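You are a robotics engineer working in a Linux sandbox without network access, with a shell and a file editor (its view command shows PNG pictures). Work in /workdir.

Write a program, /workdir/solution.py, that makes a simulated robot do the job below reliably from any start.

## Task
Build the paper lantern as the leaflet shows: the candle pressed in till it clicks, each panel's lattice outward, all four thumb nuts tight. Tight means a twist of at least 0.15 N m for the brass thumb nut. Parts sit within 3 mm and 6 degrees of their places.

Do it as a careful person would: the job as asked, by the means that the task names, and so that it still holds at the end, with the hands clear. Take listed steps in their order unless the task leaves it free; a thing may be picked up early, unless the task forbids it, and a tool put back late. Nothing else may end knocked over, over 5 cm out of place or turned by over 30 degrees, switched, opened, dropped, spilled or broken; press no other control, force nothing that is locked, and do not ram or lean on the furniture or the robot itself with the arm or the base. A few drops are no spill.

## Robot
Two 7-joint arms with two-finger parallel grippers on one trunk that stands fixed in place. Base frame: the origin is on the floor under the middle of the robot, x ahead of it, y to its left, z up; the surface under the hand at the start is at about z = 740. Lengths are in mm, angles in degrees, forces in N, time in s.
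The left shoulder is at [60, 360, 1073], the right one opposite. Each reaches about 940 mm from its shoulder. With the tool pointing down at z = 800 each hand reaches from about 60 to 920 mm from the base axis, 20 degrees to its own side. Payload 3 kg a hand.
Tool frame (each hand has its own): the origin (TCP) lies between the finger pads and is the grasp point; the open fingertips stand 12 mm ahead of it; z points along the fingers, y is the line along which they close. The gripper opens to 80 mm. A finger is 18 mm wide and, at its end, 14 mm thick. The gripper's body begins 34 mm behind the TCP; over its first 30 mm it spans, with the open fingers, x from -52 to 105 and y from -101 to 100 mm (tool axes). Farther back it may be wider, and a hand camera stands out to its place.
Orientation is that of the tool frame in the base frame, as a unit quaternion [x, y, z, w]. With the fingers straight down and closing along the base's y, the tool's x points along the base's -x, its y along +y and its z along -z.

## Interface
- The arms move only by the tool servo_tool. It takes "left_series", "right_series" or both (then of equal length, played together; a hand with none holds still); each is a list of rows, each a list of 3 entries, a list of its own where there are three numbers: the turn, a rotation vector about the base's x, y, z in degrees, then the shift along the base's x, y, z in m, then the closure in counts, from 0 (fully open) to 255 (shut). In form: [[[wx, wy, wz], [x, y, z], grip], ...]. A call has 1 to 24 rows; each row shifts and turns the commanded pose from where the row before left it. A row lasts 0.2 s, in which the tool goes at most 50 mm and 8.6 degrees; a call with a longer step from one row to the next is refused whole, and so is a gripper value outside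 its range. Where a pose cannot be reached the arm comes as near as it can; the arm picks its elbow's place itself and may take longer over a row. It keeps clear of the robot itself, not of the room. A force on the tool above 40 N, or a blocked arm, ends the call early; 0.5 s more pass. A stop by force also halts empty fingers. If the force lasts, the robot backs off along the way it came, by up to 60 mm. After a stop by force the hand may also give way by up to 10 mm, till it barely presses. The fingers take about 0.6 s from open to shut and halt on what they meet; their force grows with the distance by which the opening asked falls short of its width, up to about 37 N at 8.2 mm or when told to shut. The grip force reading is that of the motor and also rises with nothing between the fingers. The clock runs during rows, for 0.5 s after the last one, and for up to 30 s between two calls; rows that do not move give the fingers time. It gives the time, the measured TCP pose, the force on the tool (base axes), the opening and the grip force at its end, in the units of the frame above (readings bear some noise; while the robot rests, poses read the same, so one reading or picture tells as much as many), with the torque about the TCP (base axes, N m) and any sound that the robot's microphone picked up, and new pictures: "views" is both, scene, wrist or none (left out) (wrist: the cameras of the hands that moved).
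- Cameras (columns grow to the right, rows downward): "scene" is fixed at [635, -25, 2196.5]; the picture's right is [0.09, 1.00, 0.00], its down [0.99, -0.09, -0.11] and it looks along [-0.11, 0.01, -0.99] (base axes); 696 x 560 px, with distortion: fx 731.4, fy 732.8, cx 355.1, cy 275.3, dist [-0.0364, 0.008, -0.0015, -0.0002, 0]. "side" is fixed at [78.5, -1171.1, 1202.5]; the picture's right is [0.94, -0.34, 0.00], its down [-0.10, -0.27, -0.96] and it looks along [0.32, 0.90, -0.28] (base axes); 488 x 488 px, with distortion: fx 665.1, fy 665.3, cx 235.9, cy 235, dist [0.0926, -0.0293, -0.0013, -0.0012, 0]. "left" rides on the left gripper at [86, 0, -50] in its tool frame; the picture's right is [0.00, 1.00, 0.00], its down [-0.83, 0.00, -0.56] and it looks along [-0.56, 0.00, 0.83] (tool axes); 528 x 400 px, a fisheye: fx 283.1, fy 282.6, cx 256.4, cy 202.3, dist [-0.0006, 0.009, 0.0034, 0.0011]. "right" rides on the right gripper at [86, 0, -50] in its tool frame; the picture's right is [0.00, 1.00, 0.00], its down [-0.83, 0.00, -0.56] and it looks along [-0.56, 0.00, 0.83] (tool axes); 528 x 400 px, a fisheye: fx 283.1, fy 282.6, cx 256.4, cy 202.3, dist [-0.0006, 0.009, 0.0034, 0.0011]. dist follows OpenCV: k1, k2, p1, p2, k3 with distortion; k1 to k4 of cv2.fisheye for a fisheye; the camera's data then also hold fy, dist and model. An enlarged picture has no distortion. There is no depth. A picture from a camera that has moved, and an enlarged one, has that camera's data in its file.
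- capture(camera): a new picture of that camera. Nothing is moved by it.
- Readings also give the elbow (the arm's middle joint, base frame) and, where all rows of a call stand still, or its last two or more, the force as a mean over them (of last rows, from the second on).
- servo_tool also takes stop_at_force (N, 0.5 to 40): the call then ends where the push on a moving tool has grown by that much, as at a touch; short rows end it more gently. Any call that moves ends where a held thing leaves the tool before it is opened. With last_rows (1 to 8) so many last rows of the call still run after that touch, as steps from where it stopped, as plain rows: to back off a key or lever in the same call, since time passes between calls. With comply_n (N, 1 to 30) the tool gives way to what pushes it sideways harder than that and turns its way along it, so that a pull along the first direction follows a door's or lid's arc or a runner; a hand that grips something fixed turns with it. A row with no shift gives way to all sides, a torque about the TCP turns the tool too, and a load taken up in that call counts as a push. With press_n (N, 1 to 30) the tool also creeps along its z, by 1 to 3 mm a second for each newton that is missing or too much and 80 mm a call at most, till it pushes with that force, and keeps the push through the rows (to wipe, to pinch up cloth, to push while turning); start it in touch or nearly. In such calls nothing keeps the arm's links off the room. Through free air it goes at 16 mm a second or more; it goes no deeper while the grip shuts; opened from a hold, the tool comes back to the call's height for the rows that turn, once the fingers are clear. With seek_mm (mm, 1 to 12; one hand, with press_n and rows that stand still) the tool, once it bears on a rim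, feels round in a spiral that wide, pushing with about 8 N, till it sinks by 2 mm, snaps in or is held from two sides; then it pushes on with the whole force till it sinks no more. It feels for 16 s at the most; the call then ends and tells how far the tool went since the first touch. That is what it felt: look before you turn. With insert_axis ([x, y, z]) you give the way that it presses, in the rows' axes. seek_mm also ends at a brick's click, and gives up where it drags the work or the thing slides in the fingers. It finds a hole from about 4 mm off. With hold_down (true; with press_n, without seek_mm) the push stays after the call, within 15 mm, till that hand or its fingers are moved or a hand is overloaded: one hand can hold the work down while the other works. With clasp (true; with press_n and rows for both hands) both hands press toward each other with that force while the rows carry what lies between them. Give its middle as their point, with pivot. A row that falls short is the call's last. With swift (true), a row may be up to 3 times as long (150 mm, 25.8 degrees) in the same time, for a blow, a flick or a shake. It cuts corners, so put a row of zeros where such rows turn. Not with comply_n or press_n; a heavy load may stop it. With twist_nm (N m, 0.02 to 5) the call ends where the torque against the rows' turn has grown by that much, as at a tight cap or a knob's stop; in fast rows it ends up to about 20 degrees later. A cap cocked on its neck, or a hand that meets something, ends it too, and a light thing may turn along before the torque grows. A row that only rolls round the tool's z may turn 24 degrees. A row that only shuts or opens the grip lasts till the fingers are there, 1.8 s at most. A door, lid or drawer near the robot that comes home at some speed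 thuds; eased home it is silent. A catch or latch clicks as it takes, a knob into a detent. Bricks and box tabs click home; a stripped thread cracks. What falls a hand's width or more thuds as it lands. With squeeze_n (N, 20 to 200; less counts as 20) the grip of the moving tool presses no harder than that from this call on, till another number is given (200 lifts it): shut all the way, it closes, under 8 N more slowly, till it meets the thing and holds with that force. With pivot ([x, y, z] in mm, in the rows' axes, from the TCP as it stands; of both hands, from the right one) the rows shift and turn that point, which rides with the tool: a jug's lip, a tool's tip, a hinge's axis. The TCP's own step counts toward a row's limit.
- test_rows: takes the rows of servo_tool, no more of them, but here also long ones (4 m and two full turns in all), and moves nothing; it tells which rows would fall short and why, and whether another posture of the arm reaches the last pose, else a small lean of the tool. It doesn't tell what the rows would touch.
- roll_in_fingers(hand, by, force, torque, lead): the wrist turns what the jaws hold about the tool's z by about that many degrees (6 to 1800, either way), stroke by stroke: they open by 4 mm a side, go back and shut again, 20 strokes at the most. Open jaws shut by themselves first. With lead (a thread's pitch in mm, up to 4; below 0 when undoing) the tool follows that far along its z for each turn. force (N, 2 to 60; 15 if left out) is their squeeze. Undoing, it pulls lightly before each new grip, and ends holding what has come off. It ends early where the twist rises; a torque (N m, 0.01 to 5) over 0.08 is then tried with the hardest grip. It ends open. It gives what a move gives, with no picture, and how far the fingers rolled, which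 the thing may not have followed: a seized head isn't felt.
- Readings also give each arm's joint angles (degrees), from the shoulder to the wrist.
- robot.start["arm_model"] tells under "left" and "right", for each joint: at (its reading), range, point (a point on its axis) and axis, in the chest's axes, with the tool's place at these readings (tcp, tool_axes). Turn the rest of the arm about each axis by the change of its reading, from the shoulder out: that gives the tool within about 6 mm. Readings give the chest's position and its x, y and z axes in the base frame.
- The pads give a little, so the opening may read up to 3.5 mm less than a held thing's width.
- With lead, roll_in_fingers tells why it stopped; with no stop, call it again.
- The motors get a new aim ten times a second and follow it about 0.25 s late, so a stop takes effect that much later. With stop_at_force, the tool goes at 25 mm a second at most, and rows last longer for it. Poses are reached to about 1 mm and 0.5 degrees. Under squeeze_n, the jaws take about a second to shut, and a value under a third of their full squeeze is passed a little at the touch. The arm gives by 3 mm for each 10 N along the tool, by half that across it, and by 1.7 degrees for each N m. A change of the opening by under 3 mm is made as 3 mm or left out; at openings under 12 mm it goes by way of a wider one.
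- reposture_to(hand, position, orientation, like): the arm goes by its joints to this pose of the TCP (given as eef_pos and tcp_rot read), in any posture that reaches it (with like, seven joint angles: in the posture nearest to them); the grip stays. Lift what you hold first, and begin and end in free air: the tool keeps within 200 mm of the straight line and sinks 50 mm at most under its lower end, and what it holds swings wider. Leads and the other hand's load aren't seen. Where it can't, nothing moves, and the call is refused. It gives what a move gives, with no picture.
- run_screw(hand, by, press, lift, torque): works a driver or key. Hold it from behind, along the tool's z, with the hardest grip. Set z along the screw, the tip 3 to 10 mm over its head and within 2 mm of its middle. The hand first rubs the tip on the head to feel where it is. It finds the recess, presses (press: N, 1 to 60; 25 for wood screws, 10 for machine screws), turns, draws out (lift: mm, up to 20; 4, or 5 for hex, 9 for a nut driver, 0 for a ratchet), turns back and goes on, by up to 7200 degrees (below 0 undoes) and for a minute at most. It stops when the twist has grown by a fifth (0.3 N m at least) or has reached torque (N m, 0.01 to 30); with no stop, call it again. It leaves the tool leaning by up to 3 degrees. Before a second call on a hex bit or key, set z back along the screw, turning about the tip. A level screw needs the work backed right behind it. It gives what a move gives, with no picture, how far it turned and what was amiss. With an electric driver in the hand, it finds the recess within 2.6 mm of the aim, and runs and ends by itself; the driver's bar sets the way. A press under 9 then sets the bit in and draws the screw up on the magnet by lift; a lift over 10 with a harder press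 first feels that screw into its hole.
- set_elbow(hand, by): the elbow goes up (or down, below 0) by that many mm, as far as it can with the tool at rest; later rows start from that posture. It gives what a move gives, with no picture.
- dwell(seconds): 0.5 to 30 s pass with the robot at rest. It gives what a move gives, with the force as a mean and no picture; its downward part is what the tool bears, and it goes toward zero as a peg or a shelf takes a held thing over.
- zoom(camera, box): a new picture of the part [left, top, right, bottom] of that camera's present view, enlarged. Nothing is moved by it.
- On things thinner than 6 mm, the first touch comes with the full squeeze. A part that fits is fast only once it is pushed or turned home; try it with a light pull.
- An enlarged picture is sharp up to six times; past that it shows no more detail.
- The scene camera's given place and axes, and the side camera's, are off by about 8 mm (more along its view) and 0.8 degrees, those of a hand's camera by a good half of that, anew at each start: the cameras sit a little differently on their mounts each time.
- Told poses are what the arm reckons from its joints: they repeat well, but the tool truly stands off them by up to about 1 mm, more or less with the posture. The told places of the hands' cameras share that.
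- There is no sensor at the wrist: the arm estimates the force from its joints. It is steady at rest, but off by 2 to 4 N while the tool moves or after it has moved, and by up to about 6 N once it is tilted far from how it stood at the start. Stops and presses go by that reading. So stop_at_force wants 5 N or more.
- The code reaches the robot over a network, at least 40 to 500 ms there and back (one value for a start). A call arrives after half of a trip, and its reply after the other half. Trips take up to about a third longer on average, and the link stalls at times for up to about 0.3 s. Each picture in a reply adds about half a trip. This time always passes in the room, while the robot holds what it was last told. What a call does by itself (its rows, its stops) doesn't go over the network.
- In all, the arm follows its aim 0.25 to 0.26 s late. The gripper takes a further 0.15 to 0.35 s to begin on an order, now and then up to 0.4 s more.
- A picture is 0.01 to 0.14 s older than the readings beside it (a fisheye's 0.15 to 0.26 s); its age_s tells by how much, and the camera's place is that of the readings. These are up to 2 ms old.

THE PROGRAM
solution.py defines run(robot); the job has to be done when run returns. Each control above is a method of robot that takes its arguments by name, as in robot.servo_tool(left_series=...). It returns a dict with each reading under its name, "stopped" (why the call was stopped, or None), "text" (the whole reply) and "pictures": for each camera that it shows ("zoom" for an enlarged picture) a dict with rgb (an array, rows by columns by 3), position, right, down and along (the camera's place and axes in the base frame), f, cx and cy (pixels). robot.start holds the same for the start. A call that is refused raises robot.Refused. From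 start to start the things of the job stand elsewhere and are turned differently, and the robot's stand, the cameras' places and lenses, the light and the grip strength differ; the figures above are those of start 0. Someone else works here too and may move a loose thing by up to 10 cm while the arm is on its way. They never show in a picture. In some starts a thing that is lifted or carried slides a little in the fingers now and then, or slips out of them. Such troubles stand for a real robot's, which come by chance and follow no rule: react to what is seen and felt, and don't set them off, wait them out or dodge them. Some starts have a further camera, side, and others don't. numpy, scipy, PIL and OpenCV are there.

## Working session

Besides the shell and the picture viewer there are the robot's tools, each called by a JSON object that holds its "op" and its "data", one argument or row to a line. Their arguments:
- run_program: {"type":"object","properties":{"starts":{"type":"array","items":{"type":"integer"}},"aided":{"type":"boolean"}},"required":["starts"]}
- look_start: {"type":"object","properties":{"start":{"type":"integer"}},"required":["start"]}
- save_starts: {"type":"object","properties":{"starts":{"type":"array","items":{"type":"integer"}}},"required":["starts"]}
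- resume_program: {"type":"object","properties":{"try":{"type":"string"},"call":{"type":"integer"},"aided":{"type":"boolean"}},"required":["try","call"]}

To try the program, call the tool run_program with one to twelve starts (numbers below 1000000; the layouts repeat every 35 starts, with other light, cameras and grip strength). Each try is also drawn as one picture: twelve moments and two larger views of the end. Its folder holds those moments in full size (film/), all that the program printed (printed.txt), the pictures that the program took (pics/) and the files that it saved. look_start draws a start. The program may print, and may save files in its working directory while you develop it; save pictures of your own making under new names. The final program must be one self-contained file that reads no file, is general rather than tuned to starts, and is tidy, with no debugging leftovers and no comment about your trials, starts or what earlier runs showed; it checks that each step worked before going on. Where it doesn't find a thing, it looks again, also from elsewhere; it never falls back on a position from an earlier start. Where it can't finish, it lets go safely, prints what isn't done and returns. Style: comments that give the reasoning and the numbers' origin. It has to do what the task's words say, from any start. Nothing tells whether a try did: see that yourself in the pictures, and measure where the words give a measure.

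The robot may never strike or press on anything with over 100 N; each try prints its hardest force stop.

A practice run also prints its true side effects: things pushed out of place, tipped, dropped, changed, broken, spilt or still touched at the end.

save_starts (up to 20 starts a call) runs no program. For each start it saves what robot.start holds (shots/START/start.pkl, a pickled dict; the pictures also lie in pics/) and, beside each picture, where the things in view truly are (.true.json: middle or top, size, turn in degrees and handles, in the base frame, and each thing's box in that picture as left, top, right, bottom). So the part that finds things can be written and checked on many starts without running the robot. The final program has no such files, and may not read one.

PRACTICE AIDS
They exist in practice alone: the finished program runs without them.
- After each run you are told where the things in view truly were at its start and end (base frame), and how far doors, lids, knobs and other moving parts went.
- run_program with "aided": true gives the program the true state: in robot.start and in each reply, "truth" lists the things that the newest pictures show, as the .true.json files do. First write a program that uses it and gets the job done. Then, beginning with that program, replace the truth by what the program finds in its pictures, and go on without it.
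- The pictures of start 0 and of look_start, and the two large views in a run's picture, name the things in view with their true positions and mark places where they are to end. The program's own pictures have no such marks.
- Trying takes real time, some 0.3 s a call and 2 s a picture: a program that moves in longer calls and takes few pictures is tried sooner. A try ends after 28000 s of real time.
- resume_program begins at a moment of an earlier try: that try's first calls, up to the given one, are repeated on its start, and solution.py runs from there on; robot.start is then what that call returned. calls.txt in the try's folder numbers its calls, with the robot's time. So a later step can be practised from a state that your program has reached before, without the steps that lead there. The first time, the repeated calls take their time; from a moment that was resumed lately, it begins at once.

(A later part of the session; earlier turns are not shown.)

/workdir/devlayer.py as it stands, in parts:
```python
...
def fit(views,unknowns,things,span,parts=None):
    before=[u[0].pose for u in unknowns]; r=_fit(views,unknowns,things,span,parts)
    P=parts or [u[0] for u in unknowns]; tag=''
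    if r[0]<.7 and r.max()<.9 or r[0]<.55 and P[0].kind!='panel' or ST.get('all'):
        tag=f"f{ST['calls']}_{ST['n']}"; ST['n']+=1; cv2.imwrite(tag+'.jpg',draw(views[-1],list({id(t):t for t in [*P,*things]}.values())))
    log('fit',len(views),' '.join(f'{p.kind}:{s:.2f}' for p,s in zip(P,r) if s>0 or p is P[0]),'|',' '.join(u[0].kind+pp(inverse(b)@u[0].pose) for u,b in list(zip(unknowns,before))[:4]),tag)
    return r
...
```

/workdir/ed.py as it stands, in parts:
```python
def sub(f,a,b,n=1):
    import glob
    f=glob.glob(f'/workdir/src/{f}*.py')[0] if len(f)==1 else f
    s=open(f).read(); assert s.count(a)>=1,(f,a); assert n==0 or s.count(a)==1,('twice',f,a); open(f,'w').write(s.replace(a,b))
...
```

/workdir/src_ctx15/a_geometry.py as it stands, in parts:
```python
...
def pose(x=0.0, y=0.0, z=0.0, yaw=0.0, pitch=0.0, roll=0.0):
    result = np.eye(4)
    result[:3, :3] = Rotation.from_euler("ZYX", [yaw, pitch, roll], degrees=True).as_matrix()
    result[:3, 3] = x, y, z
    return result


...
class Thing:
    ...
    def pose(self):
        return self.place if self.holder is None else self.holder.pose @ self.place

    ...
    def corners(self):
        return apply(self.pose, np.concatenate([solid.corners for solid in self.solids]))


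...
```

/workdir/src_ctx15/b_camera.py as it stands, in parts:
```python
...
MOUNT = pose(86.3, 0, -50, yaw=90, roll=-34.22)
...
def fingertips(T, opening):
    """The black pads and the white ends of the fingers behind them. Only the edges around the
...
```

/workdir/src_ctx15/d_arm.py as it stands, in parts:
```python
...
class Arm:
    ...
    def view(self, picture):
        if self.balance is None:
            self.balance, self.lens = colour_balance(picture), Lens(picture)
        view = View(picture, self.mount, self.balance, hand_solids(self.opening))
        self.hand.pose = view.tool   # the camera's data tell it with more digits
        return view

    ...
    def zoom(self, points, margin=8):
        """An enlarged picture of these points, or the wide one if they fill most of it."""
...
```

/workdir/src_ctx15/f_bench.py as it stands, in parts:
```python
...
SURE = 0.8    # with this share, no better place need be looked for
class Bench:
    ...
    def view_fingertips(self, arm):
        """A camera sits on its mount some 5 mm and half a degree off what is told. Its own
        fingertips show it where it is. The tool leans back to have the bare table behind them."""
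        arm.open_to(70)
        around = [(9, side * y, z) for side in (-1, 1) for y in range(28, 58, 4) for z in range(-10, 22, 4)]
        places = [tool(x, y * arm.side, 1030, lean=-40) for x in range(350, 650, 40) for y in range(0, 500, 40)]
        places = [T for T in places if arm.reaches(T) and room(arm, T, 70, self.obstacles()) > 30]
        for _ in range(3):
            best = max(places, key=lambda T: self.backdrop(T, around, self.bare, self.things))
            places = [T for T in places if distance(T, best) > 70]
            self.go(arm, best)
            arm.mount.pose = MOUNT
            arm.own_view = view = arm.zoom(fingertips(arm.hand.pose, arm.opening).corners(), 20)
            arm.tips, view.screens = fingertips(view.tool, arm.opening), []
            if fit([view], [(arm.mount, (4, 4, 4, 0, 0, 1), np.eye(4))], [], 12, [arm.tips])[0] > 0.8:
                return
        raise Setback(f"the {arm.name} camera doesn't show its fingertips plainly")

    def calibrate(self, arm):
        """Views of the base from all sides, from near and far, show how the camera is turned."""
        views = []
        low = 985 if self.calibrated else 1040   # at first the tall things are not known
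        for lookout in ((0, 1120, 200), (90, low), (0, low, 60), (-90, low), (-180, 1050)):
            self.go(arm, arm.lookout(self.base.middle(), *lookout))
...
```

```bash
cd /workdir && python3 - <<'E'
from ed import *
sub('f','''            arm.mount.pose = MOUNT
            arm.own_view = view = arm.zoom(fingertips(arm.hand.pose, arm.opening).corners(), 20)
            arm.tips, view.screens = fingertips(view.tool, arm.opening), []
            if fit([view], [(arm.mount, (4, 4, 4, 0, 0, 1), np.eye(4))], [], 12, [arm.tips])[0] > 0.8:
                return
''','''            arm.mount.pose = MOUNT
            arm.own_view = view = arm.zoom(fingertips(arm.hand.pose, arm.opening).corners(), 25)
            arm.tips, view.screens = fingertips(view.tool, arm.opening), []
            fits = []
            # From a first guess that is far off, the pads' other facets pass for the edges sought.
            for across, along in product((0, -5, 5), (0, -8, 8, -16, 16)):
                arm.mount.pose = MOUNT @ pose(across, 0, along)
                fits.append((fit([view], [(arm.mount, (4, 4, 4, 0, 0, 1), np.eye(4))], [], 12, [arm.tips])[0], arm.mount.pose))
            share, arm.mount.pose = max(fits, key=lambda entry: entry[0])
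            if share > SURE:
                return
''')
E
sed -n 561,614p runs/066_start126/log.txt | cut -c1-220; cat src/g_job.py
```

```text
 624   1522 > fit_nut 
 624   1522   !! plan no grip takes the nut to its place
 624   1522   > tip_up  nut(495.6 -477.6 757.0|2.0 0.0 180.0)
 625   1522     plan     => right nut(495.6 -477.6 757.0|2.0 0.0 180.0) grip(-2.1 3.4 1.0|122.0 -32.0 0.0)c1.6 seat(496.6 -479.1 755.1|-53.0 31.2 104.1)
 628   1539     fit 1 nut:1.00 | nut(0.0 0.2 0.4|1.5 0.0 0.0) 
 628   1539     > grasp  right nut(495.7 -477.9 757.0|0.5 0.0 180.0) grip(-2.1 3.4 1.0|122.0 -32.0 0.0)c1.6
 630   1543       steer 2 miss [-0.42  0.49 -0.8 ] lag [-1.15  1.6   1.24] q7 -150.0 -74 stretch 363
 632   1547       shut 23.1 32.1
 632   1547     grasp => [-0.  0.  1.]
 634   1548     fit 1 nut:0.74 | nut(1.6 -2.4 0.4|-0.0 0.0 -0.0) 
 634   1548     fit 1 nut:0.74 | nut(1.7 -2.5 0.5|-0.0 0.0 -0.0) 
 634   1548     gauge_load  right nut(497.2 -476.0 780.5|1.0 -0.2 179.9) => 0.74
 634   1548     > put  right nut(497.2 -476.0 780.5|1.0 -0.2 179.9) seat(496.6 -479.1 755.1|-53.0 31.2 104.1)
 634   1548       > lower  right nut(497.2 -476.0 780.5|1.0 -0.2 179.9) seat(496.6 -479.1 755.1|-53.0 31.2 104.1) 0 0 False
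 636   1554         steer 1 miss [-0.4  -0.24 -0.11] lag [-1.7   0.65  1.39] q7 -49.3 -45 stretch 503
 637   1557         touch stopped in row 12   F [1.6, 0.1, 2.0] T [0.27, 0.36, 0.18] o 23.1
 637   1557         sink_to right (494.6 -480.1 756.9|-150.4 -46.0 180.0) 6 => 3.20
 637   1557       lower => True
 637   1557     > release  right nut(496.5 -479.3 753.3|-52.9 31.3 104.2) seat(496.6 -479.1 755.1|-53.0 31.2 104.1)
 640   1564 > look_for  nut(488.6 -484.1 0.0|0.0 0.0 0.0)
 646   1575   hunt   nut(487.3 -476.1 740.4|-101.9 0.9 0.8) (0.0 0.0 0.0|0.0 0.0 0.0)  True => 1.67
 646   1575   hunt   nut(487.9 -476.4 760.2|-6.5 5.8 178.3) (0.0 0.0 0.0|0.0 0.0 180.0)  True => 1.64
 646   1575   hunt   nut(496.5 -473.0 753.2|-39.6 79.3 111.2) (0.0 0.0 0.0|0.0 90.0 0.0)  True => 1.86
 646   1575   > identify  nut(496.5 -473.0 753.2|-39.6 79.3 111.2)
 652   1592     hunt   nut(487.8 -476.4 740.0|-106.9 0.0 0.0) (0.0 0.0 0.0|0.0 0.0 0.0)  False => 2.14
 652   1592     fit 3 nut:0.43 | nut(1.7 -1.2 0.0|-1.5 0.0 0.0) f652_10
 652   1592     hunt   nut(488.4 -475.6 757.0|-21.7 0.0 180.0) (0.0 0.0 0.0|0.0 0.0 180.0)  False => 2.20
 652   1592     fit 3 nut:0.34 | nut(-1.1 2.6 -0.6|3.7 0.0 0.0) f652_11
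 652   1592     hunt   nut(495.2 -470.8 752.1|-140.9 90.0 0.0) (0.0 0.0 0.0|0.0 90.0 0.0)  False => 2.41
 652   1592     fit 3 nut:0.97 | nut(0.2 1.7 0.9|-0.0 0.0 10.1) 
 652   1592   identify => True
 652   1592 look_for => True
 652   1592 joints [ 117   21 -129  147   22   49 -144] [ -8 -31 -20 140 -11  70 -21]
 652   1592 > fit_nut 
 652   1592   !! plan no grip takes the nut to its place
 652   1592   > tip_up  nut(495.6 -472.7 752.1|-151.0 90.0 0.0)
 653   1592     plan     => right nut(495.6 -472.7 752.1|-151.0 90.0 0.0) grip(-3.9 0.0 14.5|-0.0 -58.0 180.0)c1.6 seat(494.3 -475.4 741.7|-149.8 12.0 0.0)
 656   1602     fit 1 nut:1.00 | nut(1.3 0.5 -0.5|-0.0 0.0 2.3) 
 656   1602     > grasp  right nut(496.3 -472.8 752.1|-153.3 90.0 0.0) grip(-3.9 0.0 14.5|-0.0 -58.0 180.0)c1.6
 657   1605       steer 1 miss [ 0.18 -0.15 -0.9 ] lag [ 0.46 -0.88 -0.14] q7 -164.6 -43 stretch 316
 659   1608       shut 23.1 31.5
 659   1608     grasp => [0. 0. 1.]
 661   1610     fit 1 nut:0.91 | nut(1.0 -0.0 -1.7|-0.0 0.0 0.0) 
 661   1610     gauge_load  right nut(497.3 -472.4 776.0|-120.2 89.8 32.8) => 0.91
 661   1610     > put  right nut(497.3 -472.4 776.0|-120.2 89.8 32.8) seat(494.3 -475.4 741.7|-149.8 12.0 0.0)
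 661   1610       > lower  right nut(497.3 -472.4 776.0|-120.2 89.8 32.8) seat(494.3 -475.4 741.7|-149.8 12.0 0.0) 0 0 False
 662   1615         STOP stopped in row 20 (right hand): the held thing left the tool; the commanded pose is now the measured one heard thud
 663   1620         STOP None heard thud, thud
 663   1620         reposture right (400.0 -560.0 1128.0|180.0 0.0 180.0) => None
 665   1624         steer 1 miss [ 0.05  0.05 -0.  ] lag [0.15 0.2  0.29] q7 -25.9 -45 stretch 505
 666   1628         touch stopped in row 12   F [1.1, 0.0, 0.8] T [0.11, 0.24, 0.34] o 0.0
 666   1628         sink_to right (495.6 -474.7 753.3|-149.8 -46.0 -180.0) 6 => 1.80
 666   1628         !! lower the nut has slipped from the fingers
 668   1633 > look_for  nut(492.9 -477.0 0.0|0.0 0.0 0.0)
# ---------------------------------------------------------------------------------------------
# Taking a part and setting it down
# ---------------------------------------------------------------------------------------------

# Over its grip, where the hand stops to measure a part. A large one is checked again from close by.
HOVER = {"base": 150, "candle": 70, "post": 60, "panel": 60, "frame": 120, "nut": 70}
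# How a part may lie in the fingers other than planned, along and about the tool's axes.
IN_HAND = {"base": (1.5, 0.5, 1, 1, 1, 3), "candle": (2, 0.4, 2, 0.5, 3, 0.5), "post": (2, 0.4, 1.5, 0.3, 2, 0.3),
           "panel": (0.7, 0.7, 0.3, 0.4, 0.5, 0.1), "frame": (1, 1, 1, 1, 1, 1), "nut": (1.5, 0.5, 1.5, 0, 0, 0)}
# With no more than this left to go, a part is in and may be let go.
# A nut that has caught its thread has some 5 mm to go, one on the stud's tip 7.
NEARLY_HOME = {"candle": 3, "post": 7, "panel": 20, "frame": 5, "nut": 6}
# With less than this left to go, it has entered: one that stands on top gives by up to 8 mm.
ENTERED = {"post": 15, "panel": 118, "frame": 18}
# Between these, a part may be standing on the rim of its hole, or a nut on the stud's tip.
ON_THE_RIM = {"candle": (3, 11), "post": (14, 20), "nut": (6, 10)}
# Where a part is tried when it doesn't go in at the measured place.
NUDGES = [(0, 0), (0, 0), (1, 0), (-1, 0), (0, 1), (0, -1)]


class NoWay(Setback):
    """No grip takes a part from where it is to where it belongs."""


class Lost(Setback):
    """A part has left the fingers."""


class Regrip(Setback):
    """A part lies in the fingers so that it had better be put back and taken anew."""


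class Misfit(Setback):
    """A part has been put back, as it doesn't go into its place."""


class GiveUp(Exception):
    """The job cannot be finished."""


class Fitter(Bench):
    def __init__(self, robot):
        super().__init__(robot)
        self.work_spot, self.way_made = None, False
        self.grip = self.origin = None   # of the part that was taken last
        self.tried = []

    def vacant(self, kind, places, holder):
        """Seats at those of these places in the holder that no other such part takes up."""
        seats = [Seat(place, holder) for place in places]
        return lambda arm, thing: [seat for seat in seats if all(
            distance(seat.pose, other.pose) > 30 for other in self.of_kind(kind) if other.holder is holder and other is not thing)]

    def plan(self, things, choices, seats):
        """The best arm, thing, grip and seat. seats: gives the seats for an arm and a thing."""
        plans = []
        for thing in things:
            obstacles = self.obstacles(thing)
            for arm in self.arms:
                if np.linalg.norm(thing.pose[:2, 3] - arm.shoulder[:2]) < 950:
                    plans += [(*plan, arm, thing)
                              for plan in plans_for(arm, thing, choices, seats(arm, thing), obstacles, self.tried)]
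        for _, grip, seat, arm, thing in sorted(plans, key=lambda plan: plan[0])[:12]:
            start, end, kind = thing.pose @ grip.start, seat.pose @ grip.place, thing.kind
            lifted, lined_up = raised(start, self.lift(thing)), raised(end, seat.heights(kind)[0])
            coming = route(arm, arm.aim, arm.pulled_in(raised(start, HOVER[kind])), grip.opening, self.obstacles())
            going = route(arm, lifted, lined_up, grip.width, self.obstacles(thing), thing, grip.place)
            if coming and going and self.use(arm).would_follow(coming, [start], going, [raised(end, -4)]):
                return arm, thing, grip, seat
        raise NoWay(f"no grip takes the {things[0].kind} to its place")

    def lift(self, thing):
        """How far a part has to rise to be free of what it stands in."""
        return LINE_UP[thing.kind][0] if thing.sits_in(self.base) else 25

    def inspect(self, arm, thing):
        """Measures a part from where the hand is; tells whether it is there."""
        view = arm.zoom(thing.corners(), 14)
        if not self.measure([view], thing):
            return False
        if thing.kind == "post" and thing.holder:
            turn = groove_turn([view], thing, self.things)
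            if turn is None:
                turn = self.look_over(arm, thing, groove_turn, [(turn, 1000, 86) for turn in (0, -90, 80)])
            thing.turn_round(turn)
        return True

    def look_over(self, arm, thing, judge, lookouts):
        """Looks at a part from one place after another till the views tell which way round it is."""
        views = []
        for lookout in lookouts:
            self.go(arm, arm.lookout(thing.middle(), *lookout))
            views = views * (thing.kind == "post") + [arm.zoom(thing.corners(), 14)]   # a post shows two faces at a time
            if not self.measure(views[-1:], thing):
                self.find_again(arm, thing)
                views = []
            turn = judge(views, thing, self.things)
            if turn is not None:
                return turn
        raise Setback(f"the views don't tell which way round the {thing.kind} is")

    def approach(self, things, choices, seats):
        """Brings a hand over one of the things, till the picture from there agrees with the plan."""
        measured, unseen = None, []
        for _ in range(6):
            arm, thing, grip, seat = self.plan(things, choices, seats)
            kind, planned = thing.kind, thing.pose
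            arm.open_to(grip.opening)
            hover = arm.pulled_in(raised(planned @ grip.start, HOVER[kind]))
            if np.linalg.norm(hover[:3, 3] - arm.aim[:3, 3]) > 10 or np.abs(turn_between(hover, arm.aim)).max() > 8:
                self.go(arm, hover)
            elif measured is thing:
                return arm, thing, grip, seat
            if not self.inspect(arm, thing):
                unseen.append(thing)
                if unseen.count(thing) == 3 and kind != "base":
                    self.miss(thing)
                    break
                self.find_again(arm, thing)
                if kind == "candle":   # its wick has to be looked for anew
                    raise Setback("the candle has been moved")
                continue
            measured = thing
            if distance(planned, thing.pose) < 2 and np.abs(turn_between(planned, thing.pose)).max() < 5:
                return arm, thing, grip, seat
        raise Setback(f"the {kind} doesn't stay where it is seen")

    def grasp(self, arm, thing, grip):
        """Shuts the fingers on a part; gives the way out. One that leans is approached and drawn
        along its own lean, or it would drag its stand."""
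        kind, target = thing.kind, thing.pose @ grip.start
        axis = thing.pose[:3, 2] if thing.holder else unit((0, 0, 1) - target[2, 1] * target[:3, 1])
        arm.steer_to(pose(*22 * axis) @ target, tolerance=0.7)
        if HOVER[kind] > 100 and not self.measure([arm.zoom(thing.corners())], thing, 3, 0.3):
            raise Setback(f"the {kind} is no longer where it was measured")
        if arm.feel_along(target[:3, 3] - arm.hand.pose[:3, 3], 8, 8):
            raise Setback(f"the fingers met something on their way to the {kind}")
        arm.open_to(0, squeeze_n=25 if kind == "candle" else 200)   # wax is spared the full grip
        if abs(arm.opening - grip.width) > 3.5:
            arm.open_to(grip.opening)
            raise Setback(f"the fingers closed to {arm.opening} mm, not on the {kind}")
        return axis

    def take_hold(self, arm, thing, target):
        """The pads centre a part between them and square it; along them it stays as it stood."""
        offset = apply(inverse(target), arm.hand.pose[:3, 3]) * [1, 0, 1]
        thing.holder, thing.place = arm.hand, pose(*-offset) @ inverse(self.grip.place)

    def take(self, things, choices, seats):
        """Picks one of the things up; gives the arm, the thing and its seat."""
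        arm, thing, grip, seat = self.approach(things, choices, seats)
        target, height = thing.pose @ grip.start, self.lift(thing)
        self.tried.append((arm, thing, grip))
        axis = self.grasp(arm, thing, grip)
        self.grip, self.origin = grip, Seat(thing.home if thing.holder else thing.place, thing.holder)
        thing.aloft, thing.seats = False, [near for near in (seat, self.origin) if near.holder]
        self.take_hold(arm, thing, target)
        gripped_at = arm.aim
        arm.travel(line(gripped_at, pose(*height * axis) @ gripped_at, 8))
        middle = thing.middle()
        if thing.kind != "panel" and not (self.gauge_load(arm, thing) and middle[2] - thing.middle()[2] < 5):
            self.check_hold(arm)
            arm.feel_along(gripped_at[:3, 3] - arm.aim[:3, 3], 6)
            self.release(arm, thing, self.origin)
            raise Setback(f"the {thing.kind} did not lie in the fingers as it should")
        return arm, thing, seat

    def aimed(self, seat):
        """The seat, shifted and turned with the posts around it, which have play in their sockets."""
        tops = np.array([apply(post.place, (0, 0, POST_LENGTH))[:2] for post in self.posts_at(seat)])
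        if not len(tops):
            return seat.pose
        places = PITCH * np.sign(tops)
        a, b = places - places.mean(0), tops - tops.mean(0)
        turn = np.degrees(np.arctan2((a[:, 0] * b[:, 1] - a[:, 1] * b[:, 0]).sum(), (a * b).sum()))
        return self.base.pose @ pose(*(tops - places).mean(0)) @ turned(seat.place, turn)

    def posts_at(self, seat):
        return [post for post in self.of_kind("post")
                if post.holder is seat.holder is self.base and distance(post.pose, seat.pose) < 95]

    def look_across(self, arm, nut, sight):
        """One view hardly tells how far off a stud is, and the nut has to meet it within 1.5 mm.
        This is a second, from a quarter turn round; the nut has moved since, so it is masked."""
        start = arm.aim
        aside = min((turned(start, turn) for turn in (90, -90)), key=lambda T: abs(arm.wrist_turn(T) + 45))
        arm.travel(line(start, aside))
        view = arm.zoom(sight)
        view.screens.append(Thing("hand", nut.pose, solids=[drum(HAND, 18, (-1, 4)), drum(HAND, 27, (3, 18.5))]))
        arm.travel(line(aside, start))
        return view

    def find_stud(self, views, post, frame):
        """A stud has 1.5 mm of play in the frame's hole, and bright streaks that pass for edges,
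        so it is tried all round. Puts the post's model right under it."""
        hole = min((frame.pose @ pose(PITCH * i, PITCH * j) for i, j in CORNERS), key=lambda T: distance(T, post.pose))
        best = (0.0, post.pose)
        for offset in [(0, 0), *1.2 * np.array(CORNERS)]:
< truncated lines 253-433 >
    def feel_around(self, arm, thing, left):
        """Tries a part all round, in steps so small that they do no harm if it has entered after all."""
        start, axes = arm.aim, pose(yaw=tool_yaw(arm.aim))[:3, :2]
        for step in ((-1.5, 0), (1.5, 0), (0, 1.5), (0, -1.5), (0, 0)):
            arm.travel([raised(arm.aim, 2.5), raised(pose(*axes @ step) @ start, 2.5)])
            gap = left(12 if thing.kind == "candle" else 6)
            if gap < ON_THE_RIM[thing.kind][0]:
                break
        return gap

    def holds(self, arm):
        """A post that has slid may hang by its stud."""
        least = 2.5 if self.load(arm).kind == "post" else self.grip.width - 3.5
        return arm.opening > least and "left the tool" not in (arm.reply["stopped"] or "")

    def check_hold(self, arm):
        thing = self.load(arm)
        if thing is not None and not self.holds(arm):
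            raise Lost(f"the {thing.kind} has slipped from the fingers")

    def put(self, arm, thing, seat):
        """Sets the held part into its seat, or else back where it came from."""
        for goal in (seat, self.origin):
            for count, nudge in enumerate(NUDGES):
                try:
                    done = self.lower(arm, thing, goal, nudge, count > 0)
                except Lost:
                    raise
                except Setback as setback:
                    self.check_hold(arm)
                    print("Setback:", setback)
                    self.rise_clear(arm)
                    if isinstance(setback, Regrip) and goal is not self.origin:
                        break
                    continue
                if done and goal is seat:
                    return
                if done:
                    self.release(arm, thing, goal)
                    raise Misfit(f"the {thing.kind} doesn't go into its place")
        raise GiveUp(f"the {thing.kind} goes neither into its place nor back")

    def release(self, arm, thing, seat):
        thing.sit(seat)
        arm.open_to(self.grip.opening)
        self.rise(arm, HOVER[thing.kind])

    def rise_clear(self, arm):
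        """Straight up, till the hand and what it holds are over everything."""
        load = self.load(arm)
        lowest = arm.aim[2, 3] - 35 if load is None else load.corners()[:, 2].min()
        if lowest < CLEAR_HEIGHT - 5:
            self.rise(arm, CLEAR_HEIGHT - lowest)

    def rise(self, arm, height):
        arm.travel([arm.pulled_in(T) for T in line(arm.aim, raised(arm.aim, height), 15)])

    def carry(self, things, choices, seats):
        arm, thing, seat = self.take(things, choices, seats)
        self.put(arm, thing, seat)
        self.release(arm, thing, seat)
        return arm, thing, seat

    # ---- Making room

    def clearance(self, without):
        """From each cell to the table's edge or to the nearest clutter, low thing and tall thing."""
        gaps = {True: [], False: []}
        for thing in self.others(without):
            gaps[bool(thing.corners()[:, 2].max() > TABLE + 50)].append(self.gap_to(thing))
        far = [np.full(GRID.shape[:2], 999.0)]
        return (ndimage.distance_transform_edt(self.table) * CELL,
                np.min(gaps[False] + far, 0), np.min(gaps[True] + far, 0))

    def free_spots(self, arm, thing):
        """Places on the table in easy reach and clear of the work spot, with their costs, from near to far."""
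        edge, low, tall = self.clearance(thing)
        size = np.linalg.norm(np.ptp(thing.corners()[:, :2], axis=0)) / 2
        reach = np.linalg.norm(GRID - arm.shoulder[:2], axis=-1)
        fine = ((np.minimum(edge, low) > max(70, size + 15)) & (tall > 110) & (reach > 380) & (reach < 640)
                & ~cells_near(self.work_spot[:2, 3], 240))
        costs = np.where(fine, np.linalg.norm(GRID - thing.pose[:2, 3], axis=-1) / 300 + 60 / (1 + low) + 200 / (1 + tall), np.inf)
        while costs.min() < np.inf:
            cell = np.unravel_index(costs.argmin(), costs.shape)
            yield pose(*GRID[cell], TABLE), costs[cell]
            costs[cells_near(GRID[cell], 70)] = np.inf

    def free_seats(self, arm, thing, next_grips):
        """Places where one of these grips has room; a fallen part is to lie there as it does now."""
        obstacles, seats = self.obstacles(thing), []
        rests = [pose(pitch=90) @ pose(yaw=yaw) for yaw in (0, 90, 180, 270)] + RESTING[thing.kind] * (thing.kind != "post")
        model = Thing(thing.kind, max(rests, key=lambda T: T[2, :3] @ thing.pose[2, :3]))
        model.settle()
        rest = pose(*-model.middle()[:2], -TABLE) @ model.place
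        for spot, cost in self.free_spots(arm, thing):
            yaw = arm.heading(spot) + (yaw_of(thing.pose) - arm.heading(thing.pose) if tilt_of(rest) == 0 else 0)
            places = [spot @ pose(yaw=yaw + turn) @ rest for turn in (-90, 0, 90, 180)]
            seats += [Seat(place, cost=cost) for place in places
                      if any(column_room(arm, place @ grip.place, grip.opening, obstacles) > 1.5 for grip in next_grips)]
            if len(seats) >= (16 if tilt_of(rest) == 0 else 6):
                break
        return seats

    def tilted_seats(self, arm, thing):
        return [TiltedSeat(spot @ tool(0, 0, 0, arm.heading(spot) + turn, lean), cost=cost)
                for spot, cost in islice(self.free_spots(arm, thing), 5) for turn in range(0, 360, 45) for lean in TIPPING]

    @contextmanager
    def at_full_stretch(self):
        """What is out of easy reach is fetched with the arm all but straight."""
        for arm in self.arms:
            arm.longest = FULL_STRETCH
        try:
            yield
        finally:
            for arm in self.arms:
                arm.longest = EASY_STRETCH

    def move_aside(self, things, next_grips=None):
        """Takes one of these parts, which all lie alike, to where it can be taken with one of these
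        grips, or else with one for fitting it."""
        thing = things[0]
        fallen = thing.kind == "nut" and tilt_of(thing.pose) > 45
        choices = grips_as_it_lies(thing, both_ways(15, 30)) if fallen else ANY_GRIPS[thing.kind]
        seats = partial(self.free_seats, next_grips=next_grips or GRIPS[thing.kind])
        try:
            self.carry(things, choices, seats)
        except NoWay:
            with self.at_full_stretch():
                self.carry(things, with_off_centre(choices), seats)

    def tip_up(self, nut):
        """Turns a fallen nut by most of a quarter turn toward upright, and lets it drop the rest.
        One on its side has to be taken from its closed end for that."""
        choices = [grip for grip in grips_as_it_lies(nut, TIPPING) if tilt_of(nut.pose) > 135 or grip.place[2, 2] < 0]
        try:
            self.carry([nut], choices, self.tilted_seats)
            self.miss(nut)
        except NoWay:
            self.move_aside([nut], choices)

    def access(self, thing):
        """The most room that any grip on the candle or a nut will have when its turn comes."""
        staying = ("post stand", "panel stand") + (("post", "panel", "frame") if thing.kind == "candle" else ())
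        obstacles = self.surfaces([other for other in self.things if other.kind in staying])
        arm = self.nearest_arm(thing.pose)
        with self.at_full_stretch():
            return max(column_room(arm, thing.pose @ grip.start, grip.opening, obstacles)
                       for grip in with_off_centre(ANY_GRIPS[thing.kind]))

    def rake(self, nut, post):
        """A nut far off beside something tall leaves the hand no room to lean. It is drawn 50 mm nearer
        with a post, whose slant of 40 degrees keeps it from tipping. The post's tip stays 3 mm over
        the table, and is 34 mm from the nut's middle when they meet."""
        heading, around, seats = self.nearest_arm(nut.pose).heading(nut.pose), self.obstacles(nut), []
        for turn in both_ways(12, 24, 36):
            track = pose(*nut.pose[:2, 3], TABLE, heading + turn)
            gap = cdist([apply(track, (x, 0, 0))[:2] for x in range(-50, 45, 5)], around[:, :2]).min() - 16
            seats += [Seat(track @ pose(44, 0, 7, pitch=-40) @ pose(z=TENON, yaw=yaw), cost=15 / (1 + gap))
                      for yaw in (0, 90, 180, 270) if gap > 0]
        arm, _, seat = self.take([post], GRIPS["post"], lambda *_: seats)
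        self.go(arm, raised(seat.pose @ inverse(post.place), 44))
        self.gauge_load(arm, post)
        start, shift = seat.pose @ inverse(post.place), 60 * unit(seat.pose[:3, 2] * (1, 1, 0))
        arm.steer_to(raised(start, 25), post.place[:3, 3], 1.2)
        self.miss(nut)
        if arm.sink_to(start, 6) < 4:
            obstacles, stroke = self.obstacles(post), line(arm.aim, pose(*shift) @ arm.aim, 5)
            arm.follow(list(takewhile(lambda T: room(arm, T, arm.opening, obstacles) > 0, stroke)), stop_at_force=12)
        self.check_hold(arm)
        self.rise_clear(arm)
        self.put(arm, post, self.origin)
        self.release(arm, post, self.origin)

    def make_way(self):
        """Where the post stand keeps the hands off a small part, it is slid aside by one of its
        posts: just once, and by less than the 50 mm that it may end out of place."""
        stand, = self.of_kind("post stand")
        cramped = [thing for thing in self.of_kind("candle") + self.of_kind("nut")
                   if distance(thing.pose, stand.pose) < 220 and self.access(thing) < 2]
        start, neighbours, best = stand.pose, self.obstacles(stand), (2, None)
        for shift in [start[:3, :2] @ step for step in ((40, 0), (-40, 0), (0, 40), (0, -40))] if cramped else []:
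            stand.pose = pose(*shift) @ start
            merit = min([load_room(stand, stand.pose, neighbours)] + [self.access(thing) for thing in cramped])
            best = max(best, (merit, shift), key=lambda entry: entry[0])
        stand.pose = start
        if best[1] is not None and distance(start, stand.home) < 10:
            self.drag(stand, best[1])
        self.way_made = True

    def drag(self, holder, shift):
        """Slides a stand or the lantern over the table by a post or the frame. Held on its trailing
        side it cannot tip over, and a post that is pushed with a pad's face cannot tip in the fingers."""
        options, around = [], self.obstacles(holder)
        for handle in [thing for thing in self.group(holder) if thing.kind in ("post", "frame")]:
            obstacles = self.obstacles(handle)
            for arm, grip in product(self.arms, GRIPS[handle.kind]):
                start = handle.pose @ grip.place
                least = (column_room(arm, start, grip.opening, obstacles)
                         and column_room(arm, pose(*shift) @ start, grip.opening, around))
                ahead, facing = unit(shift) @ (start - holder.pose)[:3, 3], abs(unit(shift) @ start[:3, 1])
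                if least and (ahead < -20 or facing > 0.9):
                    options.append((grip.cost + 5 / (1 + least) + ahead / 60 - 4 * facing
                                    + abs(arm.wrist_turn(start) + 40) / 200, arm, handle, grip))
        if not options:
            raise NoWay(f"no grip slides the {holder.kind} aside")
        _, arm, handle, grip = min(options, key=lambda option: option[0])
        self.use(arm).open_to(grip.opening)
        self.go(arm, arm.pulled_in(raised(handle.pose @ grip.place, HOVER[handle.kind])))
        if not self.measure([arm.zoom(handle.corners(), 14)], handle):
            self.find_again(arm, holder)
            raise Setback(f"the {holder.kind} has been moved")
        self.grasp(arm, handle, grip)
        start = arm.hand.pose
        arm.move(pose(*shift) @ arm.aim, 4, stop_at_force=15)
        holder.pose = pose(*(arm.hand.pose - start)[:2, 3]) @ holder.pose
        arm.open_to(grip.opening)
        self.rise(arm, HOVER[handle.kind])
        self.find_again(arm, holder)

    def draw_lantern_off(self, thing):
        """Away from a part that has fallen so near to it that the hand has no room, as far as it is free to go."""
        obstacles = self.surfaces([other for other in self.others(self.base) if other is not thing])
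        edge, points = ndimage.distance_transform_edt(self.table) * CELL, apply(thing.pose, thing.edge_points)
        near = load_room(self.base, self.base.pose, points)
        options = []
        for heading in range(0, 360, 15) if near < 130 else []:
            for length in range(10, 150, 10):
                shift = pose(yaw=heading)[:3, 0] * length
                place = pose(*shift) @ self.base.pose
                gain = load_room(self.base, place, points) - near
                farther = distance(place, pose(*thing.middle())) > distance(self.base.pose, pose(*thing.middle()))
                if not (farther and gain >= 0 and load_room(self.base, place, obstacles) > 4
                        and edge[cell_at(place[:3, 3])] > 95 and place[0, 3] > 340):
                    break
                options += [(gain - length / 5, shift)] * int(gain > 40)
        for _, shift in sorted(options, key=lambda option: -option[0])[:8]:
            with suppress(NoWay):
                self.drag(self.base, shift)
                self.miss(thing)
                return
        raise NoWay(f"the {thing.kind} lies where no hand gets at it")

    def choose_work_spot(self, stuck):
        """Where both arms reach all corners of the lantern with upright tools and the hands have
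        room beside the stands, near the base and with few small parts in the way. stuck: those
        that can't be moved yet."""
        gaps = [ndimage.distance_transform_edt(self.table) * CELL - 115, GRID[..., 0] - 420]
        gaps += [650 - np.linalg.norm(GRID - arm.shoulder[:2], axis=-1) for arm in self.arms]
        gaps += [self.gap_to(thing) - 170 for thing in self.things if thing.kind in ("post stand", "panel stand", "frame")]
        for nut in self.of_kind("nut"):   # to fetch a far one, the forearm has to lie low
            arm = self.nearest_arm(nut.pose)
            if distance(nut.pose, pose(*arm.shoulder)) > 840:
                gaps.append(np.abs((GRID - arm.shoulder[:2]) @ (arm.outward(nut.pose)[::-1] * [1, -1])) - 200)
        merit = np.minimum(np.min(gaps, 0), 10) - np.linalg.norm(GRID - self.base.pose[:2, 3], axis=-1) / 50
        for thing in self.of_kind("nut") + self.of_kind("candle"):
            gap = self.gap_to(thing)
            merit -= (gap < 120) * (1000 if thing in stuck else 8) + (gap < 170) * 8
        spot = pose(*GRID[np.unravel_index(merit.argmax(), merit.shape)], TABLE)
        # The last joint lacks a sixth of a full turn. With the base square to the arm that brings
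        # the panels, that gap falls between two sides of the lantern.
        heading = self.nearest_arm(self.of_kind("panel stand")[0].pose).heading(spot)
        yaw = yaw_of(self.base.pose)
        return spot @ pose(yaw=yaw + (heading - yaw + 45) % 90 - 45)
```

```bash
cd /workdir && sed -n 186,370p src/g_job.py
```

```text
        aside = min((turned(start, turn) for turn in (90, -90)), key=lambda T: abs(arm.wrist_turn(T) + 45))
        arm.travel(line(start, aside))
        view = arm.zoom(sight)
        view.screens.append(Thing("hand", nut.pose, solids=[drum(HAND, 18, (-1, 4)), drum(HAND, 27, (3, 18.5))]))
        arm.travel(line(aside, start))
        return view

    def find_stud(self, views, post, frame):
        """A stud has 1.5 mm of play in the frame's hole, and bright streaks that pass for edges,
        so it is tried all round. Puts the post's model right under it."""
        hole = min((frame.pose @ pose(PITCH * i, PITCH * j) for i, j in CORNERS), key=lambda T: distance(T, post.pose))
        best = (0.0, post.pose)
        for offset in [(0, 0), *1.2 * np.array(CORNERS)]:
            stud = Thing("stud", pose(*hole[:2, 3] + offset, post.pose[2, 3], yaw_of(post.pose)))
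            share = fit(views, [(stud, (0.7, 0.7, 0, 0, 0, 0))], self.others(post), 2)[0]
            best = max(best, (share, stud.pose), key=lambda entry: entry[0])
        post.pose = best[1]
        return best[0] > SEEN

    def line_up(self, arm, thing, seat):
        """Measures the held part and its seat in the same picture, so that the camera's errors
        cancel; tells for each of the two whether it is seen."""
        kind, holder, posts = thing.kind, seat.holder, self.posts_at(seat)
        # A panel shows badly here, and so does what the camera sees level, in shade against the
        # room: these have been gauged before.
        gauged = kind == "panel" or (arm.aim @ MOUNT)[2, 2] > -0.35
        if kind == "panel" and posts:
            sight = np.concatenate([apply(post.pose, [(14 * i, 14 * j, z) for i, j in CORNERS for z in (100, STUD_TOP)])
                                    for post in posts])
        else:
            sight = np.r_[thing.corners(), apply(seat.pose, [(28 * i, 28 * j, 0) for i, j in CORNERS])]
        views = [self.look_across(arm, thing, sight)] if kind == "nut" else []
        views.append(arm.zoom(sight))
        if kind == "post" and not gauged:
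            self.gauge(views, arm, thing)
        loose = posts + [frame for frame in self.of_kind("frame") if frame.holder is holder and frame is not thing]
        before = [(part, part.place) for part in (thing, holder, *loose)]
        for part in (holder, *loose):
            part.settle()
        unknowns = [(holder, (2, 2, 2 if len(views) > 1 else 0.4, 0, 0, 1))] + [(part, PLAY[part.kind]) for part in loose]
        if not gauged:
            unknowns.append((thing, IN_HAND[kind], arm.hand.pose))
        # What has play of its own would mislead, where the holder's edges show well enough.
        parts = [thing, holder] + [part for part in self.group(holder)[1:] if "candle" != part.kind and kind != "post"]
        shares = dict(zip(parts, fit(views, unknowns, self.things, 4, parts)))
        held = shares[thing] > SEEN or (gauged and kind != "panel")
        there = max(shares[part] for part in posts or [holder]) > SEEN
        if kind == "nut":
            there = shares[loose[-1]] > 0.45 and self.find_stud(views, *loose)
        holder.settle()
        for part, place in before:
            if not (held if part is thing else there):
                part.place = place
        return held, there

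    def gauge(self, views, arm, thing):
        """Fits a part to how it lies in the fingers, where it may have turned or slid down; gives
        the share of its edges that the views show, or 0 if that is too little."""
        start, best = thing.pose, (0.0, thing.pose)
        wide = np.maximum(IN_HAND[thing.kind], (4, 0, 4, 0, 4 * (thing.kind != "nut"), 0))
        tries = [(0, IN_HAND[thing.kind], 3), (0, wide, 12)]
        for slide, freedom, span in tries + [(slide, wide, 5) for slide in (7, 14, 21) if thing.kind in SLIDERS]:
            thing.pose = raised(start, -slide)
            share = fit(views, [(thing, freedom, arm.hand.pose)], self.things, span)[0]
            if share > max(SEEN, best[0] + 0.04):
                best = share, thing.pose
            if best[0] > (0.96 if thing.kind in SLIDERS else 0.85):
                break
        thing.pose = best[1]
        return best[0]

    def views_of_load(self, arm, thing):
        views = [arm.zoom(np.r_[thing.corners(), thing.corners() - (0, 0, 18 * (thing.kind in SLIDERS))])]
        if thing.kind == "panel":   # its lower edge is seen end on
            end = 54 * np.sign(apply(inverse(thing.pose), views[0].camera[:3, 3])[0])
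            views.append(arm.zoom(apply(thing.pose, [(end, -6, -18), (end, 6, -18), (end, 0, 45), (1.25 * end, 0, 0)])))
        return views

    def gauge_load(self, arm, thing):
        """Gauges a part from where the hand is. A panel is tried both ways round as well."""
        views = self.views_of_load(arm, thing)
        if thing.kind != "panel":
            return self.gauge(views, arm, thing)
        share, place = self.gauge(views, arm, thing), thing.place
        if share < 0.92:
            thing.place = place @ pose(yaw=180)
            if self.gauge(views, arm, thing) > share + 0.12:
                self.origin.turn_round(180)
                raise Regrip("the panel's lattice is on its other face")
            thing.place = place
        return share

    def show_to_camera(self, arm, thing, seat):
        """Gauges a part against the bare table, where it shows well."""
        over, obstacles = raised(seat.pose @ inverse(thing.place), 190), self.obstacles(thing)
        if thing.kind == "panel":
            seen = apply(thing.place, [(x, y, z) for x in (-60, 60) for y in (-12, 12) for z in (0, 40, 80)])
            seen = seen[seen[:, 0] > seen[:, 0].mean()]   # the camera's end of it
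        else:
            over = tool(*over[:2, 3], CLEAR_HEIGHT + 60, tool_yaw(over), -20)
            seen = apply(inverse(arm.hand.pose), thing.corners())

        def merit(T):
            clear = arm.reaches(T) and min(room(arm, T, arm.opening, obstacles),
                                           load_room(thing, T @ thing.place, obstacles)) > 15
            return self.backdrop(T, seen, self.table, self.others(thing)) + 2 * clear - (distance(T, over) + distance(T, arm.aim)) / 4000

        self.go(arm, max((pose(x, y) @ over for x in range(-180, 181, 60) for y in range(-180, 181, 60)), key=merit))
        if not self.gauge_load(arm, thing):
            raise Setback(f"the {thing.kind} is not seen in the fingers")

    def square_up(self, arm, panel):
        """Seen edge on, a panel that has turned in the fingers looks much like one that has slid.
        It is stood on the table between loose fingers and taken anew. That leaves one unknown:
        where it is along its length."""
        grip, obstacles = self.grip, self.obstacles(panel)
        yaw = yaw_of(panel.pose) - arm.heading(panel.pose)
        for spot, _ in islice(self.free_spots(arm, panel), 12):
            upright = spot @ pose(yaw=yaw + arm.heading(spot))
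            landing, square = upright @ inverse(panel.place), upright @ grip.place
            if min(column_room(arm, T, grip.opening, obstacles) for T in (landing, square)) > 10:
                break
        else:
            return
        self.go(arm, raised(landing, 25))
        arm.sink_to(raised(landing, -12), 5)
        self.check_hold(arm)
        arm.open_to(grip.opening)
        arm.travel(line(arm.aim, square, 8))
        arm.open_to(0)
        self.take_hold(arm, panel, square)
        self.rise(arm, 25)
        self.check_hold(arm)
        fit(self.views_of_load(arm, panel), [(panel, (8, 0.7, 0.3, 0.4, 0.2, 0.1))], self.things, 12)

    def has_shifted(self, panel):
        """In the fingers, by more than its gauging errs."""
        planned, gauged = self.grip.place, inverse(panel.place)
        return abs(turn_between(planned, gauged)[1]) > 1.5 or abs(gauged[2, 3] - planned[2, 3]) > 2.5

    def lower(self, arm, thing, seat, nudge, again):
        """One go at setting the held part into its seat; tells whether it is in."""
        kind, heights = thing.kind, seat.heights(thing.kind)
        if kind == "panel" or (again and (seat.pose @ inverse(thing.place) @ MOUNT)[2, 2] > -0.35):
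            self.show_to_camera(arm, thing, seat)
        if kind == "panel" and self.has_shifted(thing):
            self.square_up(arm, thing)
            self.show_to_camera(arm, thing, seat)
        target = seat.pose @ inverse(thing.place)
        self.go(arm, raised(target, heights[0]))
        for height in heights:
            if height != heights[0] and arm.sink_to(raised(target, height), 6) > 3:
                break
            if seat.holder is not None:
                held, there = self.line_up(arm, thing, seat)
                if not (held and there):
                    arm.travel(line(arm.aim, raised(arm.aim, heights[0] - height), 8))
                    if not there:
                        self.find_again(arm, seat.holder)
                    elif kind != "panel" and not self.gauge_load(arm, thing):
                        raise Setback(f"the {kind} is not seen in the fingers")
                    return False
            target = self.aimed(seat) @ pose(*nudge) @ inverse(thing.place)
            arm.steer_to(raised(target, height), thing.place[:3, 3], 0.35 if seat.holder and height == heights[-1] else 1.2)
        else:
            if self.push_home(arm, thing, seat, target) and arm.reply["stopped"] and self.holds(arm):
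                return True
        self.check_hold(arm)
        blocked = "forearm" in (arm.reply["stopped"] or "")
        arm.travel(line(arm.aim, raised(arm.aim, target[2, 3] + heights[0] - arm.hand.pose[2, 3]), 8))
        if blocked:
            raise Regrip(f"the {arm.name} forearm has no room at the {kind}'s place")
        return False

    def push_home(self, arm, thing, seat, target):
        """Lowers a part that has been lined up till it bears; tells whether it is in its seat then."""
        kind = thing.kind

        def left(force=6):
            return arm.sink_to(raised(target, -5), force) - 5

        gap = left()
        if not seat.in_lantern:
            return gap < 6
        if kind == "candle" and gap > NEARLY_HOME[kind] and not arm.clicked:
```

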